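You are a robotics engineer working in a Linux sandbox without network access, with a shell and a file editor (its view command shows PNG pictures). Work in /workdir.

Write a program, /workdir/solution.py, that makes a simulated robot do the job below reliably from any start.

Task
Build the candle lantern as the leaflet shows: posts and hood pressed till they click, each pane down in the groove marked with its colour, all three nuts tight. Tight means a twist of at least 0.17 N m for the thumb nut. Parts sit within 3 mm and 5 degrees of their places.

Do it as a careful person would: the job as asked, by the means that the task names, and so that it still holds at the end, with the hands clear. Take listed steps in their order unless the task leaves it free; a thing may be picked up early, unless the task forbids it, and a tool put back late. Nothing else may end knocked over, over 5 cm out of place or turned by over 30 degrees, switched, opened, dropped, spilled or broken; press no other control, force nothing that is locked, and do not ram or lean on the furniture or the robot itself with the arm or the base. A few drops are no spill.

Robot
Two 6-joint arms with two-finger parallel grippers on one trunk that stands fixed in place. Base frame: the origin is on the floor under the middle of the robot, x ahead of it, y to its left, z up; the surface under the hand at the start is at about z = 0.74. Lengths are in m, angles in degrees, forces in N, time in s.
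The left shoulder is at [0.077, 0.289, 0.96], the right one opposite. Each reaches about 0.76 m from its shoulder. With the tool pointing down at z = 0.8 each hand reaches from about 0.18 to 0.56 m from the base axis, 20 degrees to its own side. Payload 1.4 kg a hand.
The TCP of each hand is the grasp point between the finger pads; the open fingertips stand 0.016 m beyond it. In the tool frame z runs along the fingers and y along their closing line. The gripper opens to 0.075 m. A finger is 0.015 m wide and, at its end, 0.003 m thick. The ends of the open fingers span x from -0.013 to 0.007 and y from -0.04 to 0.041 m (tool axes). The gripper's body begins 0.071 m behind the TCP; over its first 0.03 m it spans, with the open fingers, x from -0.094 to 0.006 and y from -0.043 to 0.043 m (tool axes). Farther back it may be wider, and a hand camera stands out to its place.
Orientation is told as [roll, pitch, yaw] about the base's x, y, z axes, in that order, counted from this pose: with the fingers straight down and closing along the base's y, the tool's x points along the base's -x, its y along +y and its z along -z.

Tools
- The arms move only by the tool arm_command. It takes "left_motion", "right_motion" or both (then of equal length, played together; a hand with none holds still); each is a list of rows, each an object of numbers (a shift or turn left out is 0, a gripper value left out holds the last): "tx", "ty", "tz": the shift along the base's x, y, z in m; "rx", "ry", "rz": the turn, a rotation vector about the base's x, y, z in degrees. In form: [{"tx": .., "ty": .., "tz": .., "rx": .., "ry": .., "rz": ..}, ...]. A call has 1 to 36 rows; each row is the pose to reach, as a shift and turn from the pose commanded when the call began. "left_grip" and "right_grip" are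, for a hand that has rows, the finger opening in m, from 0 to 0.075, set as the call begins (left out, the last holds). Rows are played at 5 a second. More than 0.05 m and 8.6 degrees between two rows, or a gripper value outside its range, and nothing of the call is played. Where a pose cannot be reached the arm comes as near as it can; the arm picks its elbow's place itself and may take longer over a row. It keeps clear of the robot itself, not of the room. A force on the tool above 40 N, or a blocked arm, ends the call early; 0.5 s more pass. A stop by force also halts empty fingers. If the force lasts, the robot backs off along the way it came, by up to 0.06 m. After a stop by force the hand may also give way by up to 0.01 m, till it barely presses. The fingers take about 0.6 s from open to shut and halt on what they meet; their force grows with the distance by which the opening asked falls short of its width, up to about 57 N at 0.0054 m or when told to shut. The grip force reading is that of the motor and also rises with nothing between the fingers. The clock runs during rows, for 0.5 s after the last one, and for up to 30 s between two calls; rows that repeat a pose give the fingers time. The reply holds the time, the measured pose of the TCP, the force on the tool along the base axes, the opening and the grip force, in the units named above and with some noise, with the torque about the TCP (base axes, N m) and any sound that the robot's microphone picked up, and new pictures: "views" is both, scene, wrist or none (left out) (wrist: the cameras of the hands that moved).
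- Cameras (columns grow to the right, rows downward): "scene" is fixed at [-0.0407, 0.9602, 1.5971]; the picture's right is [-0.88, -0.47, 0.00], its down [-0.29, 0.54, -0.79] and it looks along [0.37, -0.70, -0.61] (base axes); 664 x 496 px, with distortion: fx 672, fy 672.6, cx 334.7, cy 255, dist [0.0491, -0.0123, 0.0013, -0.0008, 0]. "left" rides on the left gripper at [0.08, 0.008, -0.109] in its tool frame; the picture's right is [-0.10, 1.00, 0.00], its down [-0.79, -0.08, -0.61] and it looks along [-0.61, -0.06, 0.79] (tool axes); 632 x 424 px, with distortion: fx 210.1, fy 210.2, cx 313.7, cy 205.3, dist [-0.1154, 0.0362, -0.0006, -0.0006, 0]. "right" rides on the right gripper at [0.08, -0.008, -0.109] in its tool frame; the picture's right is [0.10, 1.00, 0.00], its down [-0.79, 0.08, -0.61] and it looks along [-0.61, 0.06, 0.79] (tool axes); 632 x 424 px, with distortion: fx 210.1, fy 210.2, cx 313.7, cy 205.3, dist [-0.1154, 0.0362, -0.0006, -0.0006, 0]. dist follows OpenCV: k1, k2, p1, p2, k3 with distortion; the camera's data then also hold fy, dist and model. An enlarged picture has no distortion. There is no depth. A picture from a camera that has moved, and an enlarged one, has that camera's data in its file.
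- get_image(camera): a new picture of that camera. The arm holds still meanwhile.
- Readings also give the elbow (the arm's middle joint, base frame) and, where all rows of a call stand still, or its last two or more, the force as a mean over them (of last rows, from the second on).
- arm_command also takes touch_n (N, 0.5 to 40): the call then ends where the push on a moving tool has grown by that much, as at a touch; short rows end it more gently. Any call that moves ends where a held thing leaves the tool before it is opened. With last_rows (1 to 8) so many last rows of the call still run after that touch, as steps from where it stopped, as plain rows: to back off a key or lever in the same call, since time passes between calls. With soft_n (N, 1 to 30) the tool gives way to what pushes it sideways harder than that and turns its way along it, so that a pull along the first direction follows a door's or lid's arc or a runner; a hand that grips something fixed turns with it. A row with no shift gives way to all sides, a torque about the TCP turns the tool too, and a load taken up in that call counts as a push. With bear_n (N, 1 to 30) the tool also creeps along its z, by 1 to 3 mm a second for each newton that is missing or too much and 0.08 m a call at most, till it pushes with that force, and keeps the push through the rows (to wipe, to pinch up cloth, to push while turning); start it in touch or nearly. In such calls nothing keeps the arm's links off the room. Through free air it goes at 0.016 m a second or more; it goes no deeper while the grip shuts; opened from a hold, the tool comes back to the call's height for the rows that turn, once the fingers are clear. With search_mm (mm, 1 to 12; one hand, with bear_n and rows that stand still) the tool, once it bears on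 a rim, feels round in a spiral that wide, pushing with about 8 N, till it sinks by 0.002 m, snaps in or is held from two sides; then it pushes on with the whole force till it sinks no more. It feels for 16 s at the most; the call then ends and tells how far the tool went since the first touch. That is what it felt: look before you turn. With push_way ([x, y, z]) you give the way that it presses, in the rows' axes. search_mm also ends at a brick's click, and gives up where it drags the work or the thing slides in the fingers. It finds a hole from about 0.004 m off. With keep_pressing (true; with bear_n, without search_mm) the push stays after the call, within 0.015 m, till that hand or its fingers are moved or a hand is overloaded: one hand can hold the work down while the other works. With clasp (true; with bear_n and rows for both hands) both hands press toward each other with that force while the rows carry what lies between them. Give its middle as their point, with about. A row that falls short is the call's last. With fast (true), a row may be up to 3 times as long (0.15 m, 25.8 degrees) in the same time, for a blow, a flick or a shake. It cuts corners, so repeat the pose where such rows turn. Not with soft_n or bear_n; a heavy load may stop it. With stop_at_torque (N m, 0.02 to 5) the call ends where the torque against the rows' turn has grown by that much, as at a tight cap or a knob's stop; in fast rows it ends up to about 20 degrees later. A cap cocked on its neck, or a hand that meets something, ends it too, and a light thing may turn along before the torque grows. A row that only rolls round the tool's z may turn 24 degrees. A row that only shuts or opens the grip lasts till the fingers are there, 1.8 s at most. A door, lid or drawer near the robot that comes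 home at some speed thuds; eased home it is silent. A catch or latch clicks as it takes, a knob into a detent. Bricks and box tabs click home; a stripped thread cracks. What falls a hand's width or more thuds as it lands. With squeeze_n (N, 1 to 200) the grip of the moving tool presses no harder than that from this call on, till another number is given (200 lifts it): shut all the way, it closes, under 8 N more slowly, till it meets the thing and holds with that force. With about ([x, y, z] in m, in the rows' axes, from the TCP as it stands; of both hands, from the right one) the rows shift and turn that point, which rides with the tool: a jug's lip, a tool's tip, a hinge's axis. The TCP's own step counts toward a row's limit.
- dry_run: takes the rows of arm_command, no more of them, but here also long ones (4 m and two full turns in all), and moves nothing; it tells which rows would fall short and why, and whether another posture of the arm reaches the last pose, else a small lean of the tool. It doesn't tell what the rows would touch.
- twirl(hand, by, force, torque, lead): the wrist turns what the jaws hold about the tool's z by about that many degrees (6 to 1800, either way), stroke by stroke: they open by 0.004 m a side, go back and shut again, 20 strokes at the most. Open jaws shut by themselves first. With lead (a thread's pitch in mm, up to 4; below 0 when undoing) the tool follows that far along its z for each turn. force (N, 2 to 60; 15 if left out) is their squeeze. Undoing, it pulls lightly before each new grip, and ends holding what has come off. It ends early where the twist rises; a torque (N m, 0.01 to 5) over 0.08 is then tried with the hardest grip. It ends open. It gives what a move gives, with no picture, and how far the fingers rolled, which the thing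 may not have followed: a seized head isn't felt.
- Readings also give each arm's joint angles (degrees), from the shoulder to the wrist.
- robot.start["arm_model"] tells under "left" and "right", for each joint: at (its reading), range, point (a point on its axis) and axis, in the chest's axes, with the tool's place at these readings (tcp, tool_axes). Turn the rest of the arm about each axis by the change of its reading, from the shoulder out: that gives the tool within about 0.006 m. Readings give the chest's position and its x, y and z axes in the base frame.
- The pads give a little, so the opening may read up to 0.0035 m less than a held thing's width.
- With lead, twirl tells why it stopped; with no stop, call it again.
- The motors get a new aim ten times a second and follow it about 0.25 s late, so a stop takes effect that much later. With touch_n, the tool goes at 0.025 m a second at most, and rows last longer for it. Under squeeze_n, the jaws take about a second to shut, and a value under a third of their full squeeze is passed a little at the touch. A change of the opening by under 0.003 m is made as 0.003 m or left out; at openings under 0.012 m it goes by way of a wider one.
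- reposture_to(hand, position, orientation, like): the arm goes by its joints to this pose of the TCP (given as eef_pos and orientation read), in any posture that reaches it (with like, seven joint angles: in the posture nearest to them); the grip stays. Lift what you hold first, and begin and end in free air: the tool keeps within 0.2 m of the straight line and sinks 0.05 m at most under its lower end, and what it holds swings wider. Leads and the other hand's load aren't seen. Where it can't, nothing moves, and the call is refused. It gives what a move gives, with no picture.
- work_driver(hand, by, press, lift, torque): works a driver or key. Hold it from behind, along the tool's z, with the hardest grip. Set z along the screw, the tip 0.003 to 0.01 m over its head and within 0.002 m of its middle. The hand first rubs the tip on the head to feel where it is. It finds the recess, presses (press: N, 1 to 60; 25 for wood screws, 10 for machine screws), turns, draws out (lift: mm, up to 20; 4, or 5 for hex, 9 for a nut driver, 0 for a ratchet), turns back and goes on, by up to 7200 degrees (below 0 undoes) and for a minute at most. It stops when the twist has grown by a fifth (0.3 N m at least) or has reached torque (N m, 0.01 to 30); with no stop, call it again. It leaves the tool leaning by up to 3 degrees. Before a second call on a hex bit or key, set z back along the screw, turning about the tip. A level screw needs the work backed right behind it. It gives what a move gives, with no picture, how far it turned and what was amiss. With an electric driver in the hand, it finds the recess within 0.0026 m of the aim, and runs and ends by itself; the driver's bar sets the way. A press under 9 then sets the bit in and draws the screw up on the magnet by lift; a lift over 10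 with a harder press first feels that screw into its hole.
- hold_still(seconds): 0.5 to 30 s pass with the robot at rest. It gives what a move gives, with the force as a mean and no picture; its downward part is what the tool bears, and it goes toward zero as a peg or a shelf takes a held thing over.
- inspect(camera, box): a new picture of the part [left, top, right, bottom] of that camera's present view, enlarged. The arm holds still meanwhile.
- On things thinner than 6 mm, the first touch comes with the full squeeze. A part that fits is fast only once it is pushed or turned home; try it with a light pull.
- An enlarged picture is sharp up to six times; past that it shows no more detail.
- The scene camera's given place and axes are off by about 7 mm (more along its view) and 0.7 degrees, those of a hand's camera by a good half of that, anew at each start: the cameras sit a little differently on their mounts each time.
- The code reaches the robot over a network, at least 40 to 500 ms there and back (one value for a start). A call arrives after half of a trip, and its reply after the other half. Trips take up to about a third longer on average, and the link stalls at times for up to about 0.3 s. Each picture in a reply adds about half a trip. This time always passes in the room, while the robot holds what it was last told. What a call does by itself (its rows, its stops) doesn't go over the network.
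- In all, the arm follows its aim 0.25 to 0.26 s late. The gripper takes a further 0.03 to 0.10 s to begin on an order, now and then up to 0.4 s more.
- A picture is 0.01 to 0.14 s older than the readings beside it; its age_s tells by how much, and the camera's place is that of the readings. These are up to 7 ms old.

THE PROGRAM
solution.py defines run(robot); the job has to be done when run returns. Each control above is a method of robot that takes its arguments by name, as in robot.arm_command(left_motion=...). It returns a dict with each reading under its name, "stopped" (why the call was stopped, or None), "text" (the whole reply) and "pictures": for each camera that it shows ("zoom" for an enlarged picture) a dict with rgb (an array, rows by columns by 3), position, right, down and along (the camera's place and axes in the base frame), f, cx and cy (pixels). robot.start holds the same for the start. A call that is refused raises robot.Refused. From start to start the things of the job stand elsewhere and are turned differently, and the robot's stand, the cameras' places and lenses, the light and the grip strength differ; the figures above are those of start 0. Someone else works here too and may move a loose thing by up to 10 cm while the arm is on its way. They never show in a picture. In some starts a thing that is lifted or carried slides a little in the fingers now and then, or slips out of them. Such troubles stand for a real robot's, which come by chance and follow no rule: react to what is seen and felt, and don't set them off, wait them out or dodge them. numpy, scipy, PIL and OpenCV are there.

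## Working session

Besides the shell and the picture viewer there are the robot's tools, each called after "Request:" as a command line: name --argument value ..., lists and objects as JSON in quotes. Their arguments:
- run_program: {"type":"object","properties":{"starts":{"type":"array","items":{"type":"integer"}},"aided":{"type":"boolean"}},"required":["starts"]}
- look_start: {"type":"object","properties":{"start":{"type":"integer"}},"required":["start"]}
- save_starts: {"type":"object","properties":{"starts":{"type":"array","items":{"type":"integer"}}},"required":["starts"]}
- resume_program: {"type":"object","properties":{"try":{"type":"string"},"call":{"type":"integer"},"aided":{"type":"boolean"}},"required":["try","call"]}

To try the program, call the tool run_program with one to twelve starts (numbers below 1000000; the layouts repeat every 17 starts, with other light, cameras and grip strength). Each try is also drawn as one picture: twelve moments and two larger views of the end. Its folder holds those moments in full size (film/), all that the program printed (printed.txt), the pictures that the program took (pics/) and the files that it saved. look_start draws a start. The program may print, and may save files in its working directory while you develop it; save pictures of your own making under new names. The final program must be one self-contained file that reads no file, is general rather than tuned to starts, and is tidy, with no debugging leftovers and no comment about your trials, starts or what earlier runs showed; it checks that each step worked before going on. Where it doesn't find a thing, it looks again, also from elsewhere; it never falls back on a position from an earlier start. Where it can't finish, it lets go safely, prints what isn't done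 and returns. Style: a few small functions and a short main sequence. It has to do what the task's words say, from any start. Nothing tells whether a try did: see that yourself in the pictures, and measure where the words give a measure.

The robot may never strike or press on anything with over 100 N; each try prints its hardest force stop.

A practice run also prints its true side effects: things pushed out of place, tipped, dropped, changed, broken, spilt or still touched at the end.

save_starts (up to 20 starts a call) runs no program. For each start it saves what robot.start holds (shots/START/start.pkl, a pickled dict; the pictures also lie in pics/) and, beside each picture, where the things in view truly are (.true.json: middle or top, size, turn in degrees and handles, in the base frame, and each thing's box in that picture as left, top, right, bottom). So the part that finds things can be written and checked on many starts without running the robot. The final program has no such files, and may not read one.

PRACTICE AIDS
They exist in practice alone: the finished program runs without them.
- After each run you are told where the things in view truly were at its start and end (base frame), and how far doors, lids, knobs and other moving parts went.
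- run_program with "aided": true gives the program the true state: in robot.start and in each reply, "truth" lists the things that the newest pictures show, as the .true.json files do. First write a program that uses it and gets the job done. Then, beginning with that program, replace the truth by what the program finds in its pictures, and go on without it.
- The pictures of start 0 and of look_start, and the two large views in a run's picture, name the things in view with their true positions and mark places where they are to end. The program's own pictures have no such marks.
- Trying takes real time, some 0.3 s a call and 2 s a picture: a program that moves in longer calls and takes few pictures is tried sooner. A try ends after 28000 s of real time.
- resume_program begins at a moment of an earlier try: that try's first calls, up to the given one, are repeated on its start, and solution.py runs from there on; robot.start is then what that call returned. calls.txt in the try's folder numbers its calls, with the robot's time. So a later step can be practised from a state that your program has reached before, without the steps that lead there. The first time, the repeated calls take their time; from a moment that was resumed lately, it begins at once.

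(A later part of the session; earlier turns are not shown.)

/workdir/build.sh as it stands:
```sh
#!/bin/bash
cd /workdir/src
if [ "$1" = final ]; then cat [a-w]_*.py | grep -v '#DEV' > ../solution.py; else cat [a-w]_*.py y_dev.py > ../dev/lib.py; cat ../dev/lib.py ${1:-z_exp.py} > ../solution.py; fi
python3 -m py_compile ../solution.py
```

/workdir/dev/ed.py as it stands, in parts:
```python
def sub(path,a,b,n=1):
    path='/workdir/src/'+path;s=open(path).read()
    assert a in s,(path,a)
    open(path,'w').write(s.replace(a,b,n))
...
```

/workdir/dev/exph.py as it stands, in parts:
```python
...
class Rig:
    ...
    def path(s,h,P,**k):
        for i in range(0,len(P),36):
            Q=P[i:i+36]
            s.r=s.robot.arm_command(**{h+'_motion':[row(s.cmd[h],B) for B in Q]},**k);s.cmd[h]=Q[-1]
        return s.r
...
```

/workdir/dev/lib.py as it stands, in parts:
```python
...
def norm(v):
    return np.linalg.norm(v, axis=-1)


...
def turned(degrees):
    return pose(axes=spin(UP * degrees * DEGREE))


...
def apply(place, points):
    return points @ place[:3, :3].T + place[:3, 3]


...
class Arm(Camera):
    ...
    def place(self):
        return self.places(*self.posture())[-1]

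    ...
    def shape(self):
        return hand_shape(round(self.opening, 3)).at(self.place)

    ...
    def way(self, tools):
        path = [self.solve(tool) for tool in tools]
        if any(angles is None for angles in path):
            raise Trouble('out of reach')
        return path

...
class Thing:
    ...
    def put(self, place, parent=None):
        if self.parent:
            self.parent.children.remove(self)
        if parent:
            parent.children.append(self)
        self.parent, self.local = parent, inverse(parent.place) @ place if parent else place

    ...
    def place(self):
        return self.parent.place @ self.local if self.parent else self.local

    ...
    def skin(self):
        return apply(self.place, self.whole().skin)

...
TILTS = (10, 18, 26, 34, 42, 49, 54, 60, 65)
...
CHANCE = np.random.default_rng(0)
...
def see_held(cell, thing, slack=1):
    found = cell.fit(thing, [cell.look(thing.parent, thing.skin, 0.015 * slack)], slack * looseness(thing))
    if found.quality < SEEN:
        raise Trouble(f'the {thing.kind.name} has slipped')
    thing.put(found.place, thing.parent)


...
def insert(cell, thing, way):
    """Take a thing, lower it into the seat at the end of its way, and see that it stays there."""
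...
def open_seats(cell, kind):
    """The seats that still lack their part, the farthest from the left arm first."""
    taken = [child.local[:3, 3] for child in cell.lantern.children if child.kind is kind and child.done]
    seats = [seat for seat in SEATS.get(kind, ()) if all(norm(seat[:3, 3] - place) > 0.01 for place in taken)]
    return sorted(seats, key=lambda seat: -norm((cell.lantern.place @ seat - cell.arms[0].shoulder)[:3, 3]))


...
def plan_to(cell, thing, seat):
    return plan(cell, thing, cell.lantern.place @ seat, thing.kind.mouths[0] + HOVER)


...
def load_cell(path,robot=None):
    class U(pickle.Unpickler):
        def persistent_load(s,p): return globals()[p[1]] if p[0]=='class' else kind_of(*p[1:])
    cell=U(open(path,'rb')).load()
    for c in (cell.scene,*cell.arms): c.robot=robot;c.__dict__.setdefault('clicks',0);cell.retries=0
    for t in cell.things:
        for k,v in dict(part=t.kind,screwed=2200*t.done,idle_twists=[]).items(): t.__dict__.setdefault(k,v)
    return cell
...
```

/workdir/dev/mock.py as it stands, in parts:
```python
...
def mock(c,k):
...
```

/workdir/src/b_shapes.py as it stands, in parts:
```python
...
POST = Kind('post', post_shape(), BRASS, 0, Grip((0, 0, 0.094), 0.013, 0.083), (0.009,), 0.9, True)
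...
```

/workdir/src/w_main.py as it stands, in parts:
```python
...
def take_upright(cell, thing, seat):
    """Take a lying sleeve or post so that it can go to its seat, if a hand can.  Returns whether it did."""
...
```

```bash
cd /workdir && cat src/w_main.py src/y_dev.py src/z_exp.py
```

```text
# ---------------------------------------------------------------- after a mishap

def free_hands(cell):
    """Open a hand that holds nothing, and draw both hands up."""
    for arm in cell.arms:
        for thing in arm.children[:]:
            if thing.done or not arm.grips(thing.kind):
                thing.put(thing.place)
                arm.expect_weight(0)
        if arm.shut and not arm.children:
            arm.grip(arm.opening + 0.012)
        if not parked(arm) and all(thing.kind is not BASE for thing in arm.children):
            rise_by(arm, 0.04 + sum(sum(thing.kind.mouths[:1]) for thing in arm.children))


def recover(cell, thing):
    """Find out where the lantern is, and the thing that was being worked with."""
    lantern, (rack, local) = cell.lantern, thing.home
    if thing.parent in cell.arms:
        see_held(cell, thing, 4)
    if not lantern.parent:
        find_again(cell, lantern)
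    if thing.parent not in cell.arms and thing is not lantern and not thing.done:
        nooks = [(lantern, lantern.place @ seat) for seat in open_seats(cell, thing.part)]
        if norm((thing.place - lantern.place)[:2, 3]) < 0.085:
            nooks.append((lantern, thing.place))
        if rack:
            find_again(cell, rack)
            nooks.append((rack, rack.place @ local))
        near = [(holder, place) for holder, place in nooks if norm((place - thing.place)[:2, 3]) < 0.04]
        find_again(cell, thing, near if cell.retries % 3 else ())


def persist(step, cell, *arguments):
    """Do a step; after a mishap get the hands clear, take stock and try again, a little differently."""
    for attempt in range(7):
        cell.retries = attempt
        try:
            if attempt:
                free_hands(cell)
            if attempt and arguments:
                recover(cell, arguments[0])
            return step(cell, *arguments)
        except Exception as trouble:
            print('Mishap:', trouble)
            mishap(cell, *arguments[:1])  #DEV
    raise Trouble('too many mishaps')


def withdraw(cell):
    """Put down what the hands hold, and take them out of the way."""
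    with contextlib.suppress(Trouble):
        free_hands(cell)
    for arm in cell.arms:
        for thing in arm.children[:]:
            rack, local = thing.home
            with contextlib.suppress(Trouble):
                if rack:
                    transfer(cell, thing, plan(cell, thing, rack.place @ local, 0.034))
                else:
                    move_aside(cell, thing)
    for arm in cell.arms:
        with contextlib.suppress(Trouble):
            park(cell, arm)


# ---------------------------------------------------------------- the job

def way_aside(cell, thing, kept_free=np.zeros((0, 3)), **options):
    spots = itertools.islice(free_spots(cell, thing, kept_free), 3)
    ways = [plan(cell, thing, spot, 0.02, **options) for spot in spots]
    say('ASIDE', thing.kind.name, list(options), [(round(float(w.cost), 2), w.tilt) for w in ways])  #DEV
    return min(ways, key=lambda way: way.cost, default=Plan(np.inf))


def move_aside(cell, thing, kept_free=np.zeros((0, 3))):
    """Put a loose thing down at a free spot in easy reach."""
    way = way_aside(cell, thing, kept_free)
    if way.cost > AWKWARD and thing.part in (CUP, NUT) and not thing.parent:
        draw_near(cell, thing)
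        way = way_aside(cell, thing, kept_free)
    transfer(cell, thing, way)


def take_upright(cell, thing, seat):
    """Take a lying sleeve or post so that it can go to its seat, if a hand can.  Returns whether it did."""
    lying = resting(thing.part, 90)
    turns = [turn @ inverse(lying) for turn in thing.part.turns()]
    way = plan(cell, thing, cell.lantern.place @ seat, thing.part.mouths[0] + HOVER, turns, (48, -34, -26))
    say('UPRIGHT', way.cost, way.tilt, way.arm and way.arm.name)  #DEV
    if way.cost < AWKWARD:
        take(cell, thing, way)
        thing.kind, thing.local = thing.part, thing.local @ lying
    return way.cost < AWKWARD


def set_upright(cell, thing, seat):
    """Right a fallen thing, a quarter turn at a time.  Where no hand can do that, lay it so that one can."""
    rod = thing.part in UNSTEADY
    for _ in range(8):
        if thing.kind is thing.part or rod and take_upright(cell, thing, seat):
            return
        choices = [([turned(180 * rod + side * angle) for side in (1, -1)], TILTS) for angle in (20, 85)]
        if not rod:
            choices.insert(0, ([turned(angle) @ thing.kind.righting for angle in range(0, 360, 15)], (48, -34)))
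        ways = (way_aside(cell, thing, turns=turns, tilts=tilts) for turns, tilts in choices)
        way = next((way for way in ways if way.cost < AWKWARD), None)
        if way:
            transfer(cell, thing, way)
            find_again(cell, thing)
        elif not thing.parent:
            draw_near(cell, thing)
    raise Trouble(f'the {thing.kind.name} does not stand up')


def carry_base(cell, base, goal):
    way = plan(cell, base, goal, 0.025)
    say('BASE WAY', way.cost, way.tilt, way.arm and way.arm.name, goal[:2, 3])  #DEV
    transfer(cell, base, way)
    if not look_closely(cell, base):
        raise Trouble('the base is not where it was put')


def set_up_base(cell):
    """Clear the place where both hands can work on the lantern, and put the base there."""
    goal = station(cell)
    for thing in cell.things:
        if thing.kind in LOOSE and clearance(thing.skin, footprint(goal)).min() < 0.02:
            persist(move_aside, cell, thing, footprint(goal))
    persist(carry_base, cell, cell.lantern, goal)
    persist(read_marks, cell, cell.lantern)
    persist(read_panes, cell, *cell.all(PANE_RACK))


def open_seats(cell, kind):
    """The seats that still lack their part, the farthest from the left arm first."""
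    taken = [child.local[:3, 3] for child in cell.lantern.children if child.kind is kind and child.done]
    seats = [seat for seat in SEATS.get(kind, ()) if all(norm(seat[:3, 3] - place) > 0.01 for place in taken)]
    return sorted(seats, key=lambda seat: -norm((cell.lantern.place @ seat - cell.arms[0].shoulder)[:3, 3]))


def part_for(cell, kind, seat):
    """The nearest loose part that suits a seat."""
    parts = [thing for thing in cell.all(kind) if not thing.done]
    if kind is PANE:
        parts = [pane for pane in parts if pane.orange == cell.marks[round(heading(seat[:3, 3])) % 360]]
    return min(parts, key=lambda thing: norm((thing.place - cell.lantern.place @ seat)[:3, 3]))


def plan_to(cell, thing, seat):
    return plan(cell, thing, cell.lantern.place @ seat, thing.kind.mouths[0] + HOVER)


def next_seat(cell, kind):
    """The seat to fill next.  Of the slots the hardest goes first, while others are left to pass a pane over."""
    seats = open_seats(cell, kind)
    if kind is PANE:
        return max(seats, key=lambda seat: plan_to(cell, part_for(cell, kind, seat), seat).cost)
    return seats[0]


def pass_over(cell, pane, seat, limit):
    """Stand a pane in a slot from which the other hand can take it to its own, if that costs less than the limit."""
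    place, parent, options = pane.place, pane.parent, []
    for slot in open_seats(cell, PANE):
        first = plan_to(cell, pane, slot)
        pane.put(cell.lantern.place @ slot)
        options.append((first.cost + plan_to(cell, pane, seat).cost, first))
        pane.put(place, parent)
    cost, way = min(options, key=lambda option: option[0])
    say('PASS', cost, limit)  #DEV
    if cost < limit:
        insert(cell, pane, way)


def bring(cell, thing, seat):
    """Bring a part to its seat; by way of another place, if one grip does not serve."""
    way = plan_to(cell, thing, seat)
    say('PLAN', thing.kind.name, way.cost, way.tilt)  #DEV
    steep = way.tilt > {HOOD: 26, CUP: 42, CANDLE: 42, NUT: 42, PANE: 42}.get(thing.kind, 50)
    if steep or way.cost > AWKWARD:
        if thing.kind is PANE:
            pass_over(cell, thing, seat, way.cost + AWKWARD * steep)
        elif thing.kind not in UNSTEADY:
            move_aside(cell, thing)
        way = plan_to(cell, thing, seat)
    say('WAY', thing.kind.name, way.cost, way.arm and way.arm.name, way.tilt)  #DEV
    insert(cell, thing, way)


def install(cell, thing, seat):
    on_rod = thing.kind is NUT and thing.parent is cell.lantern and norm((thing.local - seat)[:2, 3]) < 0.005
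    if not (thing.done or on_rod):
        set_upright(cell, thing, seat)
        bring(cell, thing, seat)
    if thing.kind is NUT:
        screw_down(cell, thing, raised(seat, -THREAD))
    thing.done = True


def build(cell, kind):
    """Install all parts of a kind.  The first nuts are tried again, as the later ones may have slackened them."""
    steps = []
    for _ in SEATS[kind]:
        seat = next_seat(cell, kind)
        steps.append((part_for(cell, kind, seat), seat))
        persist(install, cell, *steps[-1])
    for step in steps[:-1] if kind is NUT else ():
        persist(install, cell, *step)


def run(robot):
    cell = Cell(robot)
    try:
        persist(survey, cell)
        set_up_base(cell)
        for kind in SEATS:
            build(cell, kind)
        if cell.clicks < len(SEATS[POST] + SEATS[HOOD]):
            print('A post or the hood may not be clicked in: a click is missing.')
    except Trouble as trouble:
        undone = [kind.name for kind in SEATS if sum(thing.done for thing in cell.all(kind)) < len(SEATS[kind])]
        print(f'The lantern is unfinished ({trouble}). Not done:', ', '.join(undone))
    withdraw(cell)


# ---- development harness (not in the final program)
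import pickle, time, os, sys, traceback
np.set_printoptions(precision=4, suppress=True, linewidth=200)
cv2.setNumThreads(1)
class Dev: log=None; n=0; pics=0; fits=0; t=0; out='.'; stop=()
def say(*a):
    if Dev.log is None: Dev.log=open(Dev.out+'/log.txt','w',buffering=1)
    print(f'[c{Dev.n} {Dev.t:.0f}s cpu{time.process_time():.0f}]',*a,file=Dev.log)
class Tap:
    def __init__(s,robot):
        s.robot,s.start,s.Refused=robot,robot.start,robot.Refused;s.f=open('tape.pkl','wb');s.dump(('start',{},robot.start))
    def dump(s,x):
        name,k,r=x;r=dict(r);r['pictures']={c:{**p,'rgb':cv2.imencode('.png',p['rgb'],[cv2.IMWRITE_PNG_COMPRESSION,1])[1]} for c,p in r.get('pictures',{}).items()}
        pickle.dump((name,k,r),s.f);s.f.flush()
    def __getattr__(s,name):
        if name.startswith('__'): raise AttributeError(name)
        def call(**k):
            Dev.n+=1;r=getattr(s.robot,name)(**k);s.dump((name,k,r));Dev.t=r.get('time_s',Dev.t)
            extra=[l for l in r.get('text','').split('\n') if not l.startswith(('left_','right_','chest','time_s')) and l.strip() and 'allow a turn' not in l]
            if name!='inspect' and extra: say('   TEXT',extra)
            return r
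        return call
def overlay(view,shape,place,hiders,guess=None):
    im=(np.sqrt(view.light)**.8*255).astype('u1')
    for T,c in ((guess,(80,80,255)),(place,None)):
        if T is None: continue
        o=Outline(view,shape,T,hiders)
        if len(o.points):
            for u,w in zip(o.drawn(T)[0],o.measure(T,1)[2]): cv2.circle(im,tuple(np.round(u*16).astype(int).tolist()),10,c or ((0,255,0) if w>.3 else (255,0,0)),-1,cv2.LINE_AA,4)
    return im if view.camera.name=='scene' else im[::-1,::-1]
_fit=fit
def fit(views,shape,guess,spread,hiders=()):
    f=_fit(views,shape,guess,spread,hiders);Dev.fits+=1;fr=sys._getframe(1)
    thing=fr.f_locals.get('thing');who=fr.f_code.co_name
    while who in('fit','<listcomp>','<genexpr>'): fr=fr.f_back;who=fr.f_code.co_name;thing=thing or fr.f_locals.get('thing')
    d=guess[:3,:3]@gap(guess,f.place).reshape(2,3).T
    say(f'  fit#{Dev.fits} {who} {thing.kind.name if thing else ""} {"+".join(v.camera.name for v in views)} q={f.quality:.2f} at',f.place[:3,3].round(4),'d',(d[:,0]*1e3).round(1),(d[:,1]/DEGREE).round(1))
    os.makedirs(Dev.out+'/fits',exist_ok=True)
    cv2.imwrite(f'{Dev.out}/fits/{Dev.fits:03d}.jpg',np.hstack([cv2.resize(overlay(v,shape,f.place,hiders),(632,421)) for v in views])[...,::-1],[cv2.IMWRITE_JPEG_QUALITY,88])
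    return f
def kind_of(name,n=0):
    k=next(k for k in globals().values() if isinstance(k,Kind) and k.name==name)
    return [x for x in RESTS[k] if x is not k][n-1] if n else k
def rest_index(o):
    return max([[k,*[x for x in r if x is not k]].index(o) for k,r in RESTS.items() if o in r],default=0)
def dump_cell(cell,name):
    keep=[(c,c.robot,c.lens) for c in (cell.scene,*cell.arms)];kinds=[(t,t.kind) for t in cell.things]
    for c,_,l in keep: c.robot=None;c.lens={**l,'rgb':l['rgb'][...,:0]}
    class P(pickle.Pickler):
        def persistent_id(s,o):
            if isinstance(o,Kind): return ('kind',o.name,rest_index(o))
            if isinstance(o,type) and o.__name__ in('Cell','Arm','Camera','Thing','Sighting'): return ('class',o.__name__)
    P(open(f'{Dev.out}/{name}.cell','wb')).dump(cell)
    for c,r,l in keep: c.robot=r;c.lens=l
def load_cell(path,robot=None):
    class U(pickle.Unpickler):
        def persistent_load(s,p): return globals()[p[1]] if p[0]=='class' else kind_of(*p[1:])
    cell=U(open(path,'rb')).load()
    for c in (cell.scene,*cell.arms): c.robot=robot;c.__dict__.setdefault('clicks',0);cell.retries=0
    for t in cell.things:
        for k,v in dict(part=t.kind,screwed=2200*t.done,idle_twists=[]).items(): t.__dict__.setdefault(k,v)
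    return cell
def checkpoint(cell,name):
    dump_cell(cell,f'ck{Dev.n:04d}');say('CHECKPOINT',Dev.n,name)
    if name in Dev.stop: raise SystemExit
def begin(robot):
    "cell from scratch, or from the checkpoint that tmp/resume.txt names"
    if robot.start['time_s']==0: return None
    run,n=open('/workdir/tmp/resume.txt').read().split();Dev.n=int(n)
    cell=load_cell(f'/workdir/runs/{run}/ck{Dev.n:04d}.cell',robot)
    for a in cell.arms: a.read(robot.start)
    return cell
def dump_any(obj,cell,path):
    keep=[(c,c.robot,c.lens) for c in (cell.scene,*cell.arms)]
    for c,_,l in keep: c.robot=None;c.lens={**l,'rgb':l['rgb'][...,:0]}
    class P(pickle.Pickler):
        def persistent_id(s,o):
            if isinstance(o,Kind): return ('kind',o.name,rest_index(o))
            if isinstance(o,type) and o.__name__ in('Cell','Arm','Camera','Thing','Sighting','View','Solid','Shape','Fit'): return ('class',o.__name__)
    P(open(path,'wb')).dump(obj)
    for c,r,l in keep: c.robot=r;c.lens=l
def load_any(path):
    class U(pickle.Unpickler):
        def persistent_load(s,p): return globals()[p[1]] if p[0]=='class' else kind_of(*p[1:])
    return U(open(path,'rb')).load()
def mishap(cell,thing=None):
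    say('MISHAP',thing and (thing.kind.name,getattr(thing.parent,'name',None),thing.place[:3,3].round(3)),repr(sys.exc_info()[1]),[f.name for f in traceback.extract_tb(sys.exc_info()[2])],[(a.name,a.opening) for a in cell.arms])
    dump_cell(cell,f'mh{Dev.n:04d}')
    if thing: cv2.imwrite(f'{Dev.out}/mh{Dev.n:04d}.jpg',(np.sqrt(cell.scene.look(standing(thing.place[:3,3])[:3,3]+.06*UP,.17).light)[...,::-1]*255).astype('u1'))
def run(robot):
    robot=Tap(robot);Dev.stop=open('/workdir/tmp/stop.txt').read().split()
    cell=None;fails=0
    try:
        cell=begin(robot)
        if not cell:
            cell=Cell(robot);persist(survey,cell);cell.ready=False
            for t in cell.things:
                if not t.parent: say(t.kind.name,t.place[:3,3],round(heading(t.place[:3,0]),1))
            checkpoint(cell,'survey')
        if not cell.ready:
            set_up_base(cell);cell.ready=True;checkpoint(cell,'base')
        for kind in SEATS:
            steps=[]
            while open_seats(cell, kind):
                seat=next_seat(cell,kind);thing=part_for(cell, kind, seat);steps.append((thing,seat))
                try: persist(install, cell, thing, seat)
                except Trouble:
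                    say('GAVE UP',kind.name);print('GAVE UP',kind.name);withdraw(cell);thing.done=True;fails+=1;steps.pop()
                    thing.kind=thing.part;thing.put(cell.lantern.place@seat,cell.lantern)
                    if fails>1 or any(a.children for a in cell.arms): raise
                checkpoint(cell,kind.name)
            for step in steps[:-1] if kind is NUT else (): say('AGAIN');persist(install,cell,*step)
        withdraw(cell);say('FINISHED',fails,'clicks',cell.clicks)
        cv2.imwrite('end.jpg',(np.sqrt(cell.scene.look(cell.lantern.skin,.03).light)[...,::-1]*255).astype('u1'))
    except SystemExit: pass
    except Exception:
        say(traceback.format_exc());cell and dump_cell(cell,'crash');print(traceback.format_exc()[-200:])
```

```bash
cd /workdir && cat dev/s30.py && echo ---- && cat dev/s32.py && echo ---- && cat dev/mockf.py && echo ---- && cat dev/ed.py && echo ---- && cat dev/mock.py
```

```text
from mock import *
import copy
rng=np.random.default_rng(int(sys.argv[2]))
for n in range(6):
    c=load_cell(sorted(glob.glob(f'/workdir/runs/023_start{sys.argv[1]}/ck*.cell'))[3]);mock(c,0);notes=[]
    lib.say=lambda *a:notes.append(a) if a[0] in('WAY','ASIDE','RAKE','UPRIGHT') else None
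    kind=(SLEEVE,POST)[n%2];seat=next_seat(c,kind);t=part_for(c,kind,seat);p=t.place[:3,3];t.kind=RESTS[kind][0]
    while True:
        t.put(standing(p+rng.normal(size=3)*.06,rng.uniform(0,360)))
        if clearance(t.skin,c.obstacles([t])).min()>.015 and t.skin[:,0].min()>c.edge: break
    print(kind.name,t.place[:2,3].round(2),round(heading(t.place[:3,0])),end=': ');t0=time.time()
    try: install(c,t,seat)
    except Trouble as e: print('FAIL',e,end=' ')
    print(' '.join(f'U{a[1]:.1f}/{a[2]}' if a[0]=='UPRIGHT' else f'W{a[2]:.1f}' if a[0]=='WAY' else a[0][0]+str(min(a[3])) if a[0]=='ASIDE' else a[0] for a in notes),round(time.time()-t0),flush=True)
----
from mock import *
c=load_cell(glob.glob('/workdir/*/nfw.cell')[0]);mock(c,0);lib.say=print
arm=c.arms[1];t=arm.children[0];seat=open_seats(c,POST)[0];way=plan_to(c,t,seat);print(way.cost,[s[:2,3] for s in open_seats(c,POST)])
ang=arm.solve(raised(way.end,.019)@way.hold);print(ang/DEGREE)
ob=c.obstacles(arm.children);load=[b.at(t.local) for b in t.kind.shape.solids]
for a in ascent(arm,ang): print(arm.places(a)[-1][:3,3],(a/DEGREE).round(),crowding(arm.places(a),arm.opening,ob,0,load),crowding(arm.places(a),arm.opening,ob,0))
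----
"""mock with random troubles: looks for exceptions other than Trouble"""
from mock import *
import builtins,collections
k,seed=map(int,sys.argv[1:3]);rng=np.random.default_rng(seed)
c=load_cell(sorted(glob.glob(f'/workdir/runs/023_start{k}/ck*.cell'))[0]);mock(c,k)
lib.say=lambda *a:None;lib.print=lambda *a:None;where=collections.Counter()
cmd,cf=Arm.command,Cell.fit
def command(s,rows,**o):
    cmd(s,rows,**o)
    if rng.random()<.03:
        if s.children and rng.random()<.3: s.opening=0
        raise Trouble('stop')
def cfit(s,t,v,sp):
    f=cf(s,t,v,sp)
    if rng.random()<.03: f.quality=0
    return f
def again(cell,t,nooks=()):
    t.kind=t.part
    if nooks: t.put(nooks[0][1],nooks[0][0])
    elif t.home[0]: t.put(t.home[0].place@t.home[1],t.home[0])
    elif t.part is not BASE and clearance(t.skin,cell.obstacles([t])).min()<.01 and t.kind not in RACKED: t.put(next(free_spots(cell,t)))
    else: t.put(upright(t.place))
Arm.command,Cell.fit,lib.find_again=command,cfit,again
def mishap(cell,t=None):
    e=sys.exc_info()[1];where[str(e)]+=1
    if not isinstance(e,Trouble): print(traceback.format_exc()[-700:])
    elif 'free way' in str(e): dump_cell(cell,'nfw');print('nfw',t.kind.name,t.place[:3,3],[(a.name,a.place[:3,3],(a.angles/DEGREE).round(),parked(a)) for a in cell.arms],cell.lantern.place[:3,3])
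    elif cell.retries>3: print('  late',cell.retries,t and t.kind.name,t and type(t.parent).__name__,e,[f.name for f in traceback.extract_tb(sys.exc_info()[2])][1:])
lib.mishap=mishap
try:
    set_up_base(c)
    for kind in SEATS: build(c,kind)
except Trouble as e: print('FAILED',e)
withdraw(c);print(k,seed,dict(where),[len(a.children) for a in c.arms],[parked(a) for a in c.arms])
----
def sub(path,a,b,n=1):
    path='/workdir/src/'+path;s=open(path).read()
    assert a in s,(path,a)
    open(path,'w').write(s.replace(a,b,n))
def cut(path,a,b,new):
    "replace from marker a up to (not including) marker b"
    path='/workdir/src/'+path;s=open(path).read();i=s.index(a);j=s.index(b,i+1) if b else len(s)
    open(path,'w').write(s[:i]+new+s[j:])
----
"""ideal kinematics and sight: finds crashes and dead ends in the logic"""
import sys,glob,time
from world import *
import lib
def mock(c,k):
    c.arms[0].partner,c.arms[1].partner=c.arms[::-1]
    stats=dict(rows=0,calls=0,looks=0)
    def command(s,rows,**o):
        stats['rows']+=len(rows);stats['calls']+=1
        s.angles=s.aim;g=o.get(s.name+'_grip')
        if g is not None: s.opening=g if g else (c.cur.kind.grip.width-.001 if s.shut else 0)
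        s.reply={s.name+'_ft_torque':[0,0,.5 if o.get('x') or c.hard else .05],s.name+'_wrist_force':0}
        if 'squeeze_n' in o: c.hard=o['squeeze_n']==200 and g==0
    def push(s,point,forces): pass
    Arm.aiming=lambda s,a,lead=0:a;Arm.command=command;Arm.push=push;Arm.learn=lambda s,l:None;Arm.take_over=lambda s,r:None
    lib.press=lambda a,*_:setattr(a,'clicks',a.clicks+1);lib.caught=lambda t:True
    Arm.bear_along=lambda s,p,f:s.glide(p)
    class V:
        def __init__(s,cam): s.camera=cam;s.posture=cam.posture();s.blur=np.zeros((6,6));s.place=cam.placed(s.posture)[0]
    def look(s,cam,p,m): stats['looks']+=1;return V(cam)
    Cell.look=look
    def cfit(s,t,v,sp):
        if t.kind is not BASE or not t.children: c.cur=t
        return Fit(t.place,np.eye(6),1)
    Cell.fit=cfit
    lib.find_again=lambda cell,t,nooks=():t.put(upright(t.place))
    lib.mishap=lambda cell,t=None:print('   MISHAP',t and t.kind.name,[f.name for f in traceback.extract_tb(sys.exc_info()[2])][-3:])
    def marks(cell,b): cell.marks={a:i%2==0 for i,a in enumerate(SIDES)}
    def panes(cell,r):
        for p,o in zip(r.children,np.random.default_rng(k).permutation(6)): p.orange=o<3
    lib.read_marks,lib.read_panes=marks,panes
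    c.hard=False
    return stats
if __name__=='__main__':
  for k in map(int,sys.argv[1:]):
    g=sorted(glob.glob(f'/workdir/runs/0*_start{k}/ck*.cell'));g=[x for x in g if x.split('/')[3]>='019']
    c=load_cell(g[0]) if g else world(k)
    if not g:
        for kind,n in ((NUT,3),(HOOD,1)):
            while len(c.all(kind))<n:
                t=Thing(kind,standing((.5,.0)));t.put(list(itertools.islice(free_spots(c,t),8))[-1]);c.things.append(t)
    st=mock(c,k);t0=time.time();notes=[]
    lib.say=lambda *a:notes.append(a) if a[0] in('WAY','ASIDE','RAKE','PASS','STROKE') else None
    try:
        set_up_base(c)
        for kind in SEATS:
            build(c,kind)
        withdraw(c)
    except Trouble as e: print('   FAILED',e)
    print(k,st,'%.0fs'%(time.time()-t0),' '.join(f'{a[1]}:{a[2]:.1f}/{a[4]}' if a[0]=='WAY' else f'{a[0]}{a[3]}' if a[0]=='STROKE' else a[0] for a in notes if a[0]!='WAY' or a[2]>1.5),flush=True)
```

```bash
cd /workdir && python3 - <<'E'
import sys;sys.path.insert(0,'dev')
from ed import *
sub('w_main.py',"turns, (48, -34, -26))","turns, (48, 40, -34, -26))")
sub('w_main.py',"""    for _ in range(8):
        if thing.kind is thing.part or rod and take_upright(cell, thing, seat):
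            return
        choices = [([turned(180 * rod + side * angle) for side in (1, -1)], TILTS) for angle in (20, 85)]
""","""    for count in range(8):
        if thing.kind is thing.part or rod and take_upright(cell, thing, seat):
            return
        angles = (20, 85) if count < 2 or not rod else CHANCE.uniform(0, 120, 3)
        choices = [([turned(side * angle) for side in (1, -1)], TILTS) for angle in angles]
""")
E
./build.sh && cd dev && (timeout 500 python3 s30.py 206 1 > ../tmp/a.txt 2>&1 & timeout 500 python3 s30.py 216 2 > ../tmp/b.txt 2>&1; wait; cat ../tmp/a.txt ../tmp/b.txt)
```

```text
sleeve [ 0.42 -0.17] -118: Uinf/90 A(3.0, 34) Uinf/90 A(0.57, 10) Uinf/90 A(0.57, 10) Uinf/90 A(0.6, 10) U0.8/-26 W0.0 6
post [ 0.43 -0.14] 56: Uinf/90 A(inf, 90) A(inf, 90) RAKE Uinf/90 A(inf, 90) A(0.8, 10) Uinf/90 A(0.96, 10) Uinf/90 A(0.73, 18) U1.7/-26 W0.5 16
sleeve [ 0.49 -0.36] 41: Uinf/90 A(0.6, 10) Uinf/90 A(0.57, 10) Uinf/90 A(0.64, 10) U1.3/-26 W0.0 6
post [ 0.59 -0.06] 57: Uinf/90 A(inf, 90) A(8.32, 34) U1.4/-26 W0.5 5
sleeve [ 0.55 -0.11] -105: FAIL the sleeve does not stand up Uinf/90 A(inf, 90) A(inf, 90) Uinf/90 A(inf, 90) A(inf, 90) Uinf/90 A(inf, 90) A(inf, 90) A(inf, 90) Uinf/90 A(inf, 90) A(inf, 90) A(inf, 90) Uinf/90 A(inf, 90) A(inf, 90) A(inf, 90) Uinf/90 A(inf, 90) A(inf, 90) A(inf, 90) Uinf/90 A(inf, 90) A(inf, 90) A(inf, 90) Uinf/90 A(inf, 90) A(inf, 90) A(inf, 90) 40
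post [0.6  0.03] 47: Uinf/90 A(inf, 90) A(3.29, 42) Uinf/90 A(0.92, 10) U4.3/48 W2.5 6
sleeve [ 0.32 -0.17] -110: U1.4/-26 W0.0 5
post [0.57 0.01] -123: U2.3/40 W1.0 3
sleeve [ 0.46 -0.31] 8: Uinf/90 A(2.49, 10) U8.4/40 W1.9 5
post [ 0.44 -0.1 ] -95: Uinf/90 A(inf, 90) A(6.74, 42) Uinf/90 A(7.07, 18) U4.6/48 W0.8 10
sleeve [ 0.46 -0.31] 118: Uinf/90 A(inf, 90) A(0.9, 10) U1.0/-26 W0.0 6
post [ 0.33 -0.15] -105: U4.4/-34 W0.7 5
```

```bash
cd /workdir && ls -la */nfw.cell; cd dev && cat > s33.py <<'E'
from mock import *
c=load_cell(glob.glob('/workdir/*/nfw.cell')[0]);mock(c,0);lib.say=print
arm=c.arms[1];t=arm.children[0];seat=open_seats(c,POST)[0];way=plan_to(c,t,seat)
print('held',t.kind.name,t.place[:3,3],'end',way.end[:3,3])
for o in c.things:
    d=norm(o.skin[:,:2]-way.end[:2,3]).min() if o is not t else 9
    if norm(apply(o.place,o.kind.shape.skin)[:,:2]-way.end[:2,3]).min()<.02: print(o.kind.name,o.place[:3,3],o.done,o.parent and getattr(o.parent,'name',None) or o.parent and o.parent.kind.name)
E
python3 s33.py
```

```text
-rw-r--r-- 1 agent agent 75703 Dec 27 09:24 tmp/nfw.cell
held post [ 0.284  -0.1983  0.9785] end [0.4564 0.0073 0.747 ]
post [0.4564 0.0073 0.745 ] True None
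base [0.39 0.04 0.74] False None
```

```bash
cd /workdir && python3 - <<'E'
import sys;sys.path.insert(0,'dev')
from ed import *
sub('w_main.py',"""    if thing.parent in cell.arms:
        see_held(cell, thing, 4)
""","""    if thing.done:
        thing.put(thing.place, lantern)
    if thing.parent in cell.arms:
        see_held(cell, thing, 4)
""")
E
./build.sh; ls runs | cut -d_ -f1 | uniq -c | tr '\n' ' '; echo; grep -H MISHAP runs/0{19,20,21,23}_*/log.txt | cut -c6-260 | sed 's/log.txt://; s/Trouble//' | head -60; grep -H Mishap runs/022*/printed.txt | cut -c1-200
```

```text
      1 002       1 003       4 004       2 005       1 006       3 007       2 008       2 009       1 010       2 011       2 012       3 013       1 014       4 016       1 017       1 018      12 019      12 020       1 021       2 022      12 023 
019_start0/[c58 125s cpu25] MISHAP None ('the arm falls short') ['persist', 'survey', 'calibrate_arm', 'travel'] [('left', 0.0749), ('right', 0.0749)]
019_start0/[c903 1707s cpu183] MISHAP ('nut', None, array([ 0.458, -0.241,  0.74 ])) ('the nut is not where it was') ['persist', 'install', 'bring', 'insert', 'take', 'grasp'] [('left', 0.0374), ('right', 0.045)]
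019_start0/[c976 1799s cpu198] MISHAP ('nut', 'right', array([0.458, 0.089, 0.888])) ('the nut does not go in') ['persist', 'install', 'bring', 'insert', 'enter'] [('left', 0.0749), ('right', 0.0237)]
019_start0/[c983 1814s cpu201] MISHAP ('nut', 'right', array([ 0.237, -0.47 ,  0.982])) ('no free way') ['persist', 'install', 'bring', 'insert', 'travel'] [('left', 0.0749), ('right', 0.0237)]
019_start0/[c988 1821s cpu204] MISHAP ('nut', 'right', array([ 0.236, -0.47 ,  0.982])) ('no free way') ['persist', 'install', 'bring', 'insert', 'travel'] [('left', 0.0749), ('right', 0.0237)]
019_start0/[c993 1829s cpu207] MISHAP ('nut', 'right', array([ 0.236, -0.47 ,  0.981])) ('no free way') ['persist', 'install', 'bring', 'insert', 'travel'] [('left', 0.0749), ('right', 0.0237)]
019_start1/[c414 849s cpu96] MISHAP ('frame', 'left', array([0.601, 0.276, 0.854])) ('stopped in row 5 (left hand): the held thing left the tool; the commanded pose is now the measured one') ['persist', 'install', 'bring', 'insert', 'travel
019_start1/[c544 1072s cpu120] MISHAP ('pane', 'left', array([0.402, 0.208, 0.778])) ('out of reach') ['persist', 'install', 'bring', 'insert', 'way'] [('left', 0.0019), ('right', 0.0147)]
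019_start1/[c906 1826s cpu183] MISHAP ('nut', None, array([ 0.459, -0.18 ,  0.74 ])) ('the nut is not where it was') ['persist', 'install', 'bring', 'insert', 'take', 'grasp'] [('left', 0.075), ('right', 0.0454)]
019_start1/[c963 1918s cpu195] MISHAP ('nut', 'right', array([0.455, 0.083, 0.888])) ('the nut does not go in') ['persist', 'install', 'bring', 'insert', 'enter'] [('left', 0.075), ('right', 0.0235)]
019_start1/[c970 1934s cpu199] MISHAP ('nut', 'right', array([ 0.253, -0.474,  0.984])) ('no free way') ['persist', 'install', 'bring', 'insert', 'travel'] [('left', 0.075), ('right', 0.0235)]
019_start1/[c975 1943s cpu202] MISHAP ('nut', 'right', array([ 0.254, -0.474,  0.982])) ('no free way') ['persist', 'install', 'bring', 'insert', 'travel'] [('left', 0.075), ('right', 0.0235)]
019_start1/[c980 1953s cpu206] MISHAP ('nut', 'right', array([ 0.253, -0.473,  0.983])) ('no free way') ['persist', 'install', 'bring', 'insert', 'travel'] [('left', 0.075), ('right', 0.0235)]
019_start1/[c1026 2034s cpu213] MISHAP ('nut', None, array([0.33 , 0.073, 0.887])) ('the nut is not where it should be') ['persist', 'install', 'bring', 'insert', 'measure'] [('left', 0.075), ('right', 0.0374)]
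019_start1/[c1121 2180s cpu234] MISHAP ('nut', 'right', array([0.328, 0.077, 0.901])) ('the nut does not go in') ['persist', 'install', 'bring', 'insert', 'enter'] [('left', 0.075), ('right', 0.0235)]
019_start1/[c1128 2197s cpu237] MISHAP ('nut', 'right', array([ 0.258, -0.478,  0.981])) ('no free way') ['persist', 'install', 'bring', 'insert', 'travel'] [('left', 0.075), ('right', 0.0235)]
019_start1/[c1133 2206s cpu241] MISHAP ('nut', 'right', array([ 0.257, -0.478,  0.981])) ('no free way') ['persist', 'install', 'bring', 'insert', 'travel'] [('left', 0.075), ('right', 0.0235)]
019_start1/[c1138 2215s cpu244] MISHAP ('nut', 'right', array([ 0.257, -0.478,  0.981])) ('no free way') ['persist', 'install', 'bring', 'insert', 'travel'] [('left', 0.075), ('right', 0.0235)]
019_start12/[c140 286s cpu51] MISHAP ('base', 'left', array([0.434, 0.022, 0.796])) ('stopped in row 8 (left hand): the held thing left the tool; the commanded pose is now the measured one') ['persist', 'carry_base', 'set_down', 'travel', '
019_start12/[c245 403s cpu71] MISHAP ('cup', 'right', array([0.396, 0.043, 0.755])) ('the cup does not go in') ['persist', 'install', 'bring', 'insert', 'enter'] [('left', 0.0751), ('right', 0.0492)]
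019_start12/[c254 422s cpu75] MISHAP ('cup', 'right', array([ 0.251, -0.482,  0.979])) ('no free way') ['persist', 'install', 'bring', 'insert', 'travel'] [('left', 0.0751), ('right', 0.0492)]
019_start12/[c259 429s cpu77] MISHAP ('cup', 'right', array([ 0.251, -0.482,  0.979])) ('no free way') ['persist', 'install', 'bring', 'insert', 'travel'] [('left', 0.0751), ('right', 0.0492)]
019_start12/[c266 438s cpu80] MISHAP ('cup', 'right', array([ 0.25 , -0.482,  0.979])) ('no free way') ['persist', 'install', 'bring', 'insert', 'travel'] [('left', 0.0751), ('right', 0.0492)]
019_start12/[c271 445s cpu82] MISHAP ('cup', 'right', array([ 0.25 , -0.482,  0.979])) ('no free way') ['persist', 'install', 'bring', 'insert', 'travel'] [('left', 0.0751), ('right', 0.0492)]
019_start12/[c1001 1592s cpu202] MISHAP ('nut', None, array([0.584, 0.213, 0.74 ])) ('the nut is not where it was') ['persist', 'install', 'bring', 'insert', 'take', 'grasp'] [('left', 0.0448), ('right', 0.0747)]
019_start13/[c193 433s cpu56] MISHAP ('candle', None, array([0.635, 0.511, 0.74 ])) ('the candle is not where it was') ['persist', 'install', 'bring', 'insert', 'take', 'grasp'] [('left', 0.0595), ('right', 0.0621)]
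019_start13/[c434 872s cpu93] MISHAP ('post', 'right', array([0.416, 0.147, 0.748])) ('stopped in row 7 (right hand): the arm was blocked; the commanded pose is now the measured one') ['persist', 'install', 'bring', 'insert', 'push_home', '
019_start13/[c465 959s cpu120] MISHAP ('post', 'right', array([ 0.545, -0.114,  0.896])) ('the base is lost') ['persist', 'recover', 'find_again'] [('left', 0.0749), ('right', 0.0115)]
019_start13/[c495 1054s cpu144] MISHAP ('post', 'right', array([ 0.578, -0.1  ,  0.936])) ('the base is lost') ['persist', 'recover', 'find_again'] [('left', 0.0749), ('right', 0.0115)]
019_start13/[c498 1069s cpu144] MISHAP ('post', 'right', array([ 0.579, -0.1  ,  1.   ])) ('the post has slipped') ['persist', 'recover', 'see_held'] [('left', 0.0749), ('right', 0.0115)]
019_start13/[c501 1073s cpu144] MISHAP ('post', 'right', array([ 0.555, -0.11 ,  1.051])) ('the post has slipped') ['persist', 'recover', 'see_held'] [('left', 0.0749), ('right', 0.0115)]
019_start13/[c525 1124s cpu147] MISHAP ('frame', 'left', array([0.428, 0.075, 0.898])) ('the lantern is not where it was') ['persist', 'install', 'bring', 'insert', 'measure'] [('left', 0.0246), ('right', 0.0746)]
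019_start13/[c556 1211s cpu175] MISHAP ('frame', 'left', array([0.275, 0.415, 0.981])) ('the base is lost') ['persist', 'recover', 'find_again'] [('left', 0.0246), ('right', 0.0746)]
019_start13/[c585 1304s cpu202] MISHAP ('frame', 'left', array([0.271, 0.417, 0.981])) ('the base is lost') ['persist', 'recover', 'find_again'] [('left', 0.0246), ('right', 0.0746)]
019_start13/[c614 1395s cpu228] MISHAP ('frame', 'left', array([0.273, 0.416, 0.981])) ('the base is lost') ['persist', 'recover', 'find_again'] [('left', 0.0246), ('right', 0.0746)]
019_start13/[c643 1485s cpu253] MISHAP ('frame', 'left', array([0.273, 0.416, 0.981])) ('the base is lost') ['persist', 'recover', 'find_again'] [('left', 0.0246), ('right', 0.0746)]
019_start13/[c666 1551s cpu256] MISHAP ('pane', 'left', array([0.388, 0.124, 0.874])) ('the lantern is not where it was') ['persist', 'install', 'bring', 'pass_over', 'insert', 'measure'] [('left', 0.0019), ('right', 0.0746)]
019_start13/[c697 1647s cpu281] MISHAP ('pane', 'left', array([0.233, 0.477, 0.873])) ('the base is lost') ['persist', 'recover', 'find_again'] [('left', 0.0019), ('right', 0.0746)]
019_start13/[c726 1742s cpu305] MISHAP ('pane', 'left', array([0.252, 0.484, 0.873])) ('the base is lost') ['persist', 'recover', 'find_again'] [('left', 0.0019), ('right', 0.0746)]
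019_start13/[c755 1843s cpu329] MISHAP ('pane', 'left', array([0.253, 0.485, 0.868])) ('the base is lost') ['persist', 'recover', 'find_again'] [('left', 0.0019), ('right', 0.0746)]
019_start13/[c784 1941s cpu354] MISHAP ('pane', 'left', array([0.255, 0.485, 0.865])) ('the base is lost') ['persist', 'recover', 'find_again'] [('left', 0.0019), ('right', 0.0746)]
019_start2/[c448 792s cpu93] MISHAP ('frame', 'left', array([0.438, 0.053, 0.891])) ('the lantern is not where it was') ['persist', 'install', 'bring', 'insert', 'measure'] [('left', 0.0246), ('right', 0.0749)]
019_start2/[c479 868s cpu116] MISHAP ('frame', 'left', array([0.23 , 0.546, 0.989])) ('the base is lost') ['persist', 'recover', 'find_again'] [('left', 0.0246), ('right', 0.0749)]
019_start2/[c508 948s cpu138] MISHAP ('frame', 'left', array([0.229, 0.545, 0.99 ])) ('the base is lost') ['persist', 'recover', 'find_again'] [('left', 0.0246), ('right', 0.0749)]
019_start2/[c537 1028s cpu160] MISHAP ('frame', 'left', array([0.231, 0.543, 0.987])) ('the base is lost') ['persist', 'recover', 'find_again'] [('left', 0.0246), ('right', 0.0749)]
019_start2/[c566 1108s cpu183] MISHAP ('frame', 'left', array([0.229, 0.544, 0.988])) ('the base is lost') ['persist', 'recover', 'find_again'] [('left', 0.0246), ('right', 0.0749)]
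019_start4/[c952 1741s cpu184] MISHAP ('nut', None, array([0.708, 0.012, 0.739])) ('out of reach') ['persist', 'install', 'bring', 'move_aside', 'take', 'grasp', 'way'] [('left', 0.045), ('right', 0.0374)]
019_start4/[c960 1760s cpu188] MISHAP ('nut', None, array([0.708, 0.012, 0.739])) ('out of reach') ['persist', 'install', 'bring', 'move_aside', 'take', 'grasp', 'way'] [('left', 0.045), ('right', 0.0374)]
019_start4/[c970 1784s cpu192] MISHAP ('nut', None, array([0.708, 0.013, 0.739])) ('out of reach') ['persist', 'install', 'bring', 'move_aside', 'take', 'grasp', 'way'] [('left', 0.045), ('right', 0.0374)]
019_start4/[c978 1803s cpu196] MISHAP ('nut', None, array([0.709, 0.012, 0.739])) ('out of reach') ['persist', 'install', 'bring', 'move_aside', 'take', 'grasp', 'way'] [('left', 0.045), ('right', 0.0374)]
019_start4/[c986 1822s cpu200] MISHAP ('nut', None, array([0.708, 0.013, 0.739])) ('out of reach') ['persist', 'install', 'bring', 'move_aside', 'take', 'grasp', 'way'] [('left', 0.045), ('right', 0.0374)]
019_start4/[c1014 1874s cpu205] MISHAP ('nut', None, array([0.365, 0.073, 0.886])) ('the nut is not where it should be') ['persist', 'install', 'bring', 'insert', 'measure'] [('left', 0.075), ('right', 0.0367)]
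019_start4/[c1028 1906s cpu210] MISHAP ('nut', None, array([0.36 , 0.068, 0.877])) ('the nut is not where it was') ['persist', 'install', 'bring', 'insert', 'take', 'grasp'] [('left', 0.045), ('right', 0.0367)]
019_start4/[c1040 1929s cpu213] MISHAP ('nut', None, array([0.36 , 0.068, 0.877])) ('the nut is not where it was') ['persist', 'install', 'bring', 'insert', 'take', 'grasp'] [('left', 0.045), ('right', 0.0367)]
019_start4/[c1052 1952s cpu217] MISHAP ('nut', None, array([0.36 , 0.069, 0.875])) ('the nut is not where it was') ['persist', 'install', 'bring', 'insert', 'take', 'grasp'] [('left', 0.045), ('right', 0.0367)]
019_start4/[c1064 1975s cpu221] MISHAP ('nut', None, array([0.36 , 0.068, 0.877])) ('the nut is not where it was') ['persist', 'install', 'bring', 'insert', 'take', 'grasp'] [('left', 0.045), ('right', 0.0367)]
019_start6/[c675 1141s cpu144] MISHAP ('nut', None, array([ 0.4 , -0.16,  0.74])) ('the nut is not where it was') ['persist', 'install', 'bring', 'insert', 'take', 'grasp'] [('left', 0.075), ('right', 0.0439)]
019_start7/[c107 241s cpu52] MISHAP None ('not found: candle') ['persist', 'survey', 'find_loose'] [('left', 0.0751), ('right', 0.0751)]
019_start7/[c212 481s cpu99] MISHAP None ('not found: candle') ['persist', 'survey', 'find_loose'] [('left', 0.0751), ('right', 0.0751)]
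019_start7/[c317 719s cpu144] MISHAP None ('not found: candle') ['persist', 'survey', 'find_loose'] [('left', 0.0751), ('right', 0.0751)]
runs/022_start108/printed.txt:Mishap: the fingers missed the cup
runs/022_start108/printed.txt:Mishap: the post does not sit in its place
runs/022_start108/printed.txt:Mishap: the arm falls short
runs/022_start108/printed.txt:Mishap: the hood does not sit in its place
runs/022_start114/printed.txt:Mishap: the roof is not where it was
runs/022_start114/printed.txt:Mishap: stopped in row 11 (right hand): the held thing left the tool; the commanded pose is now the measured one
```

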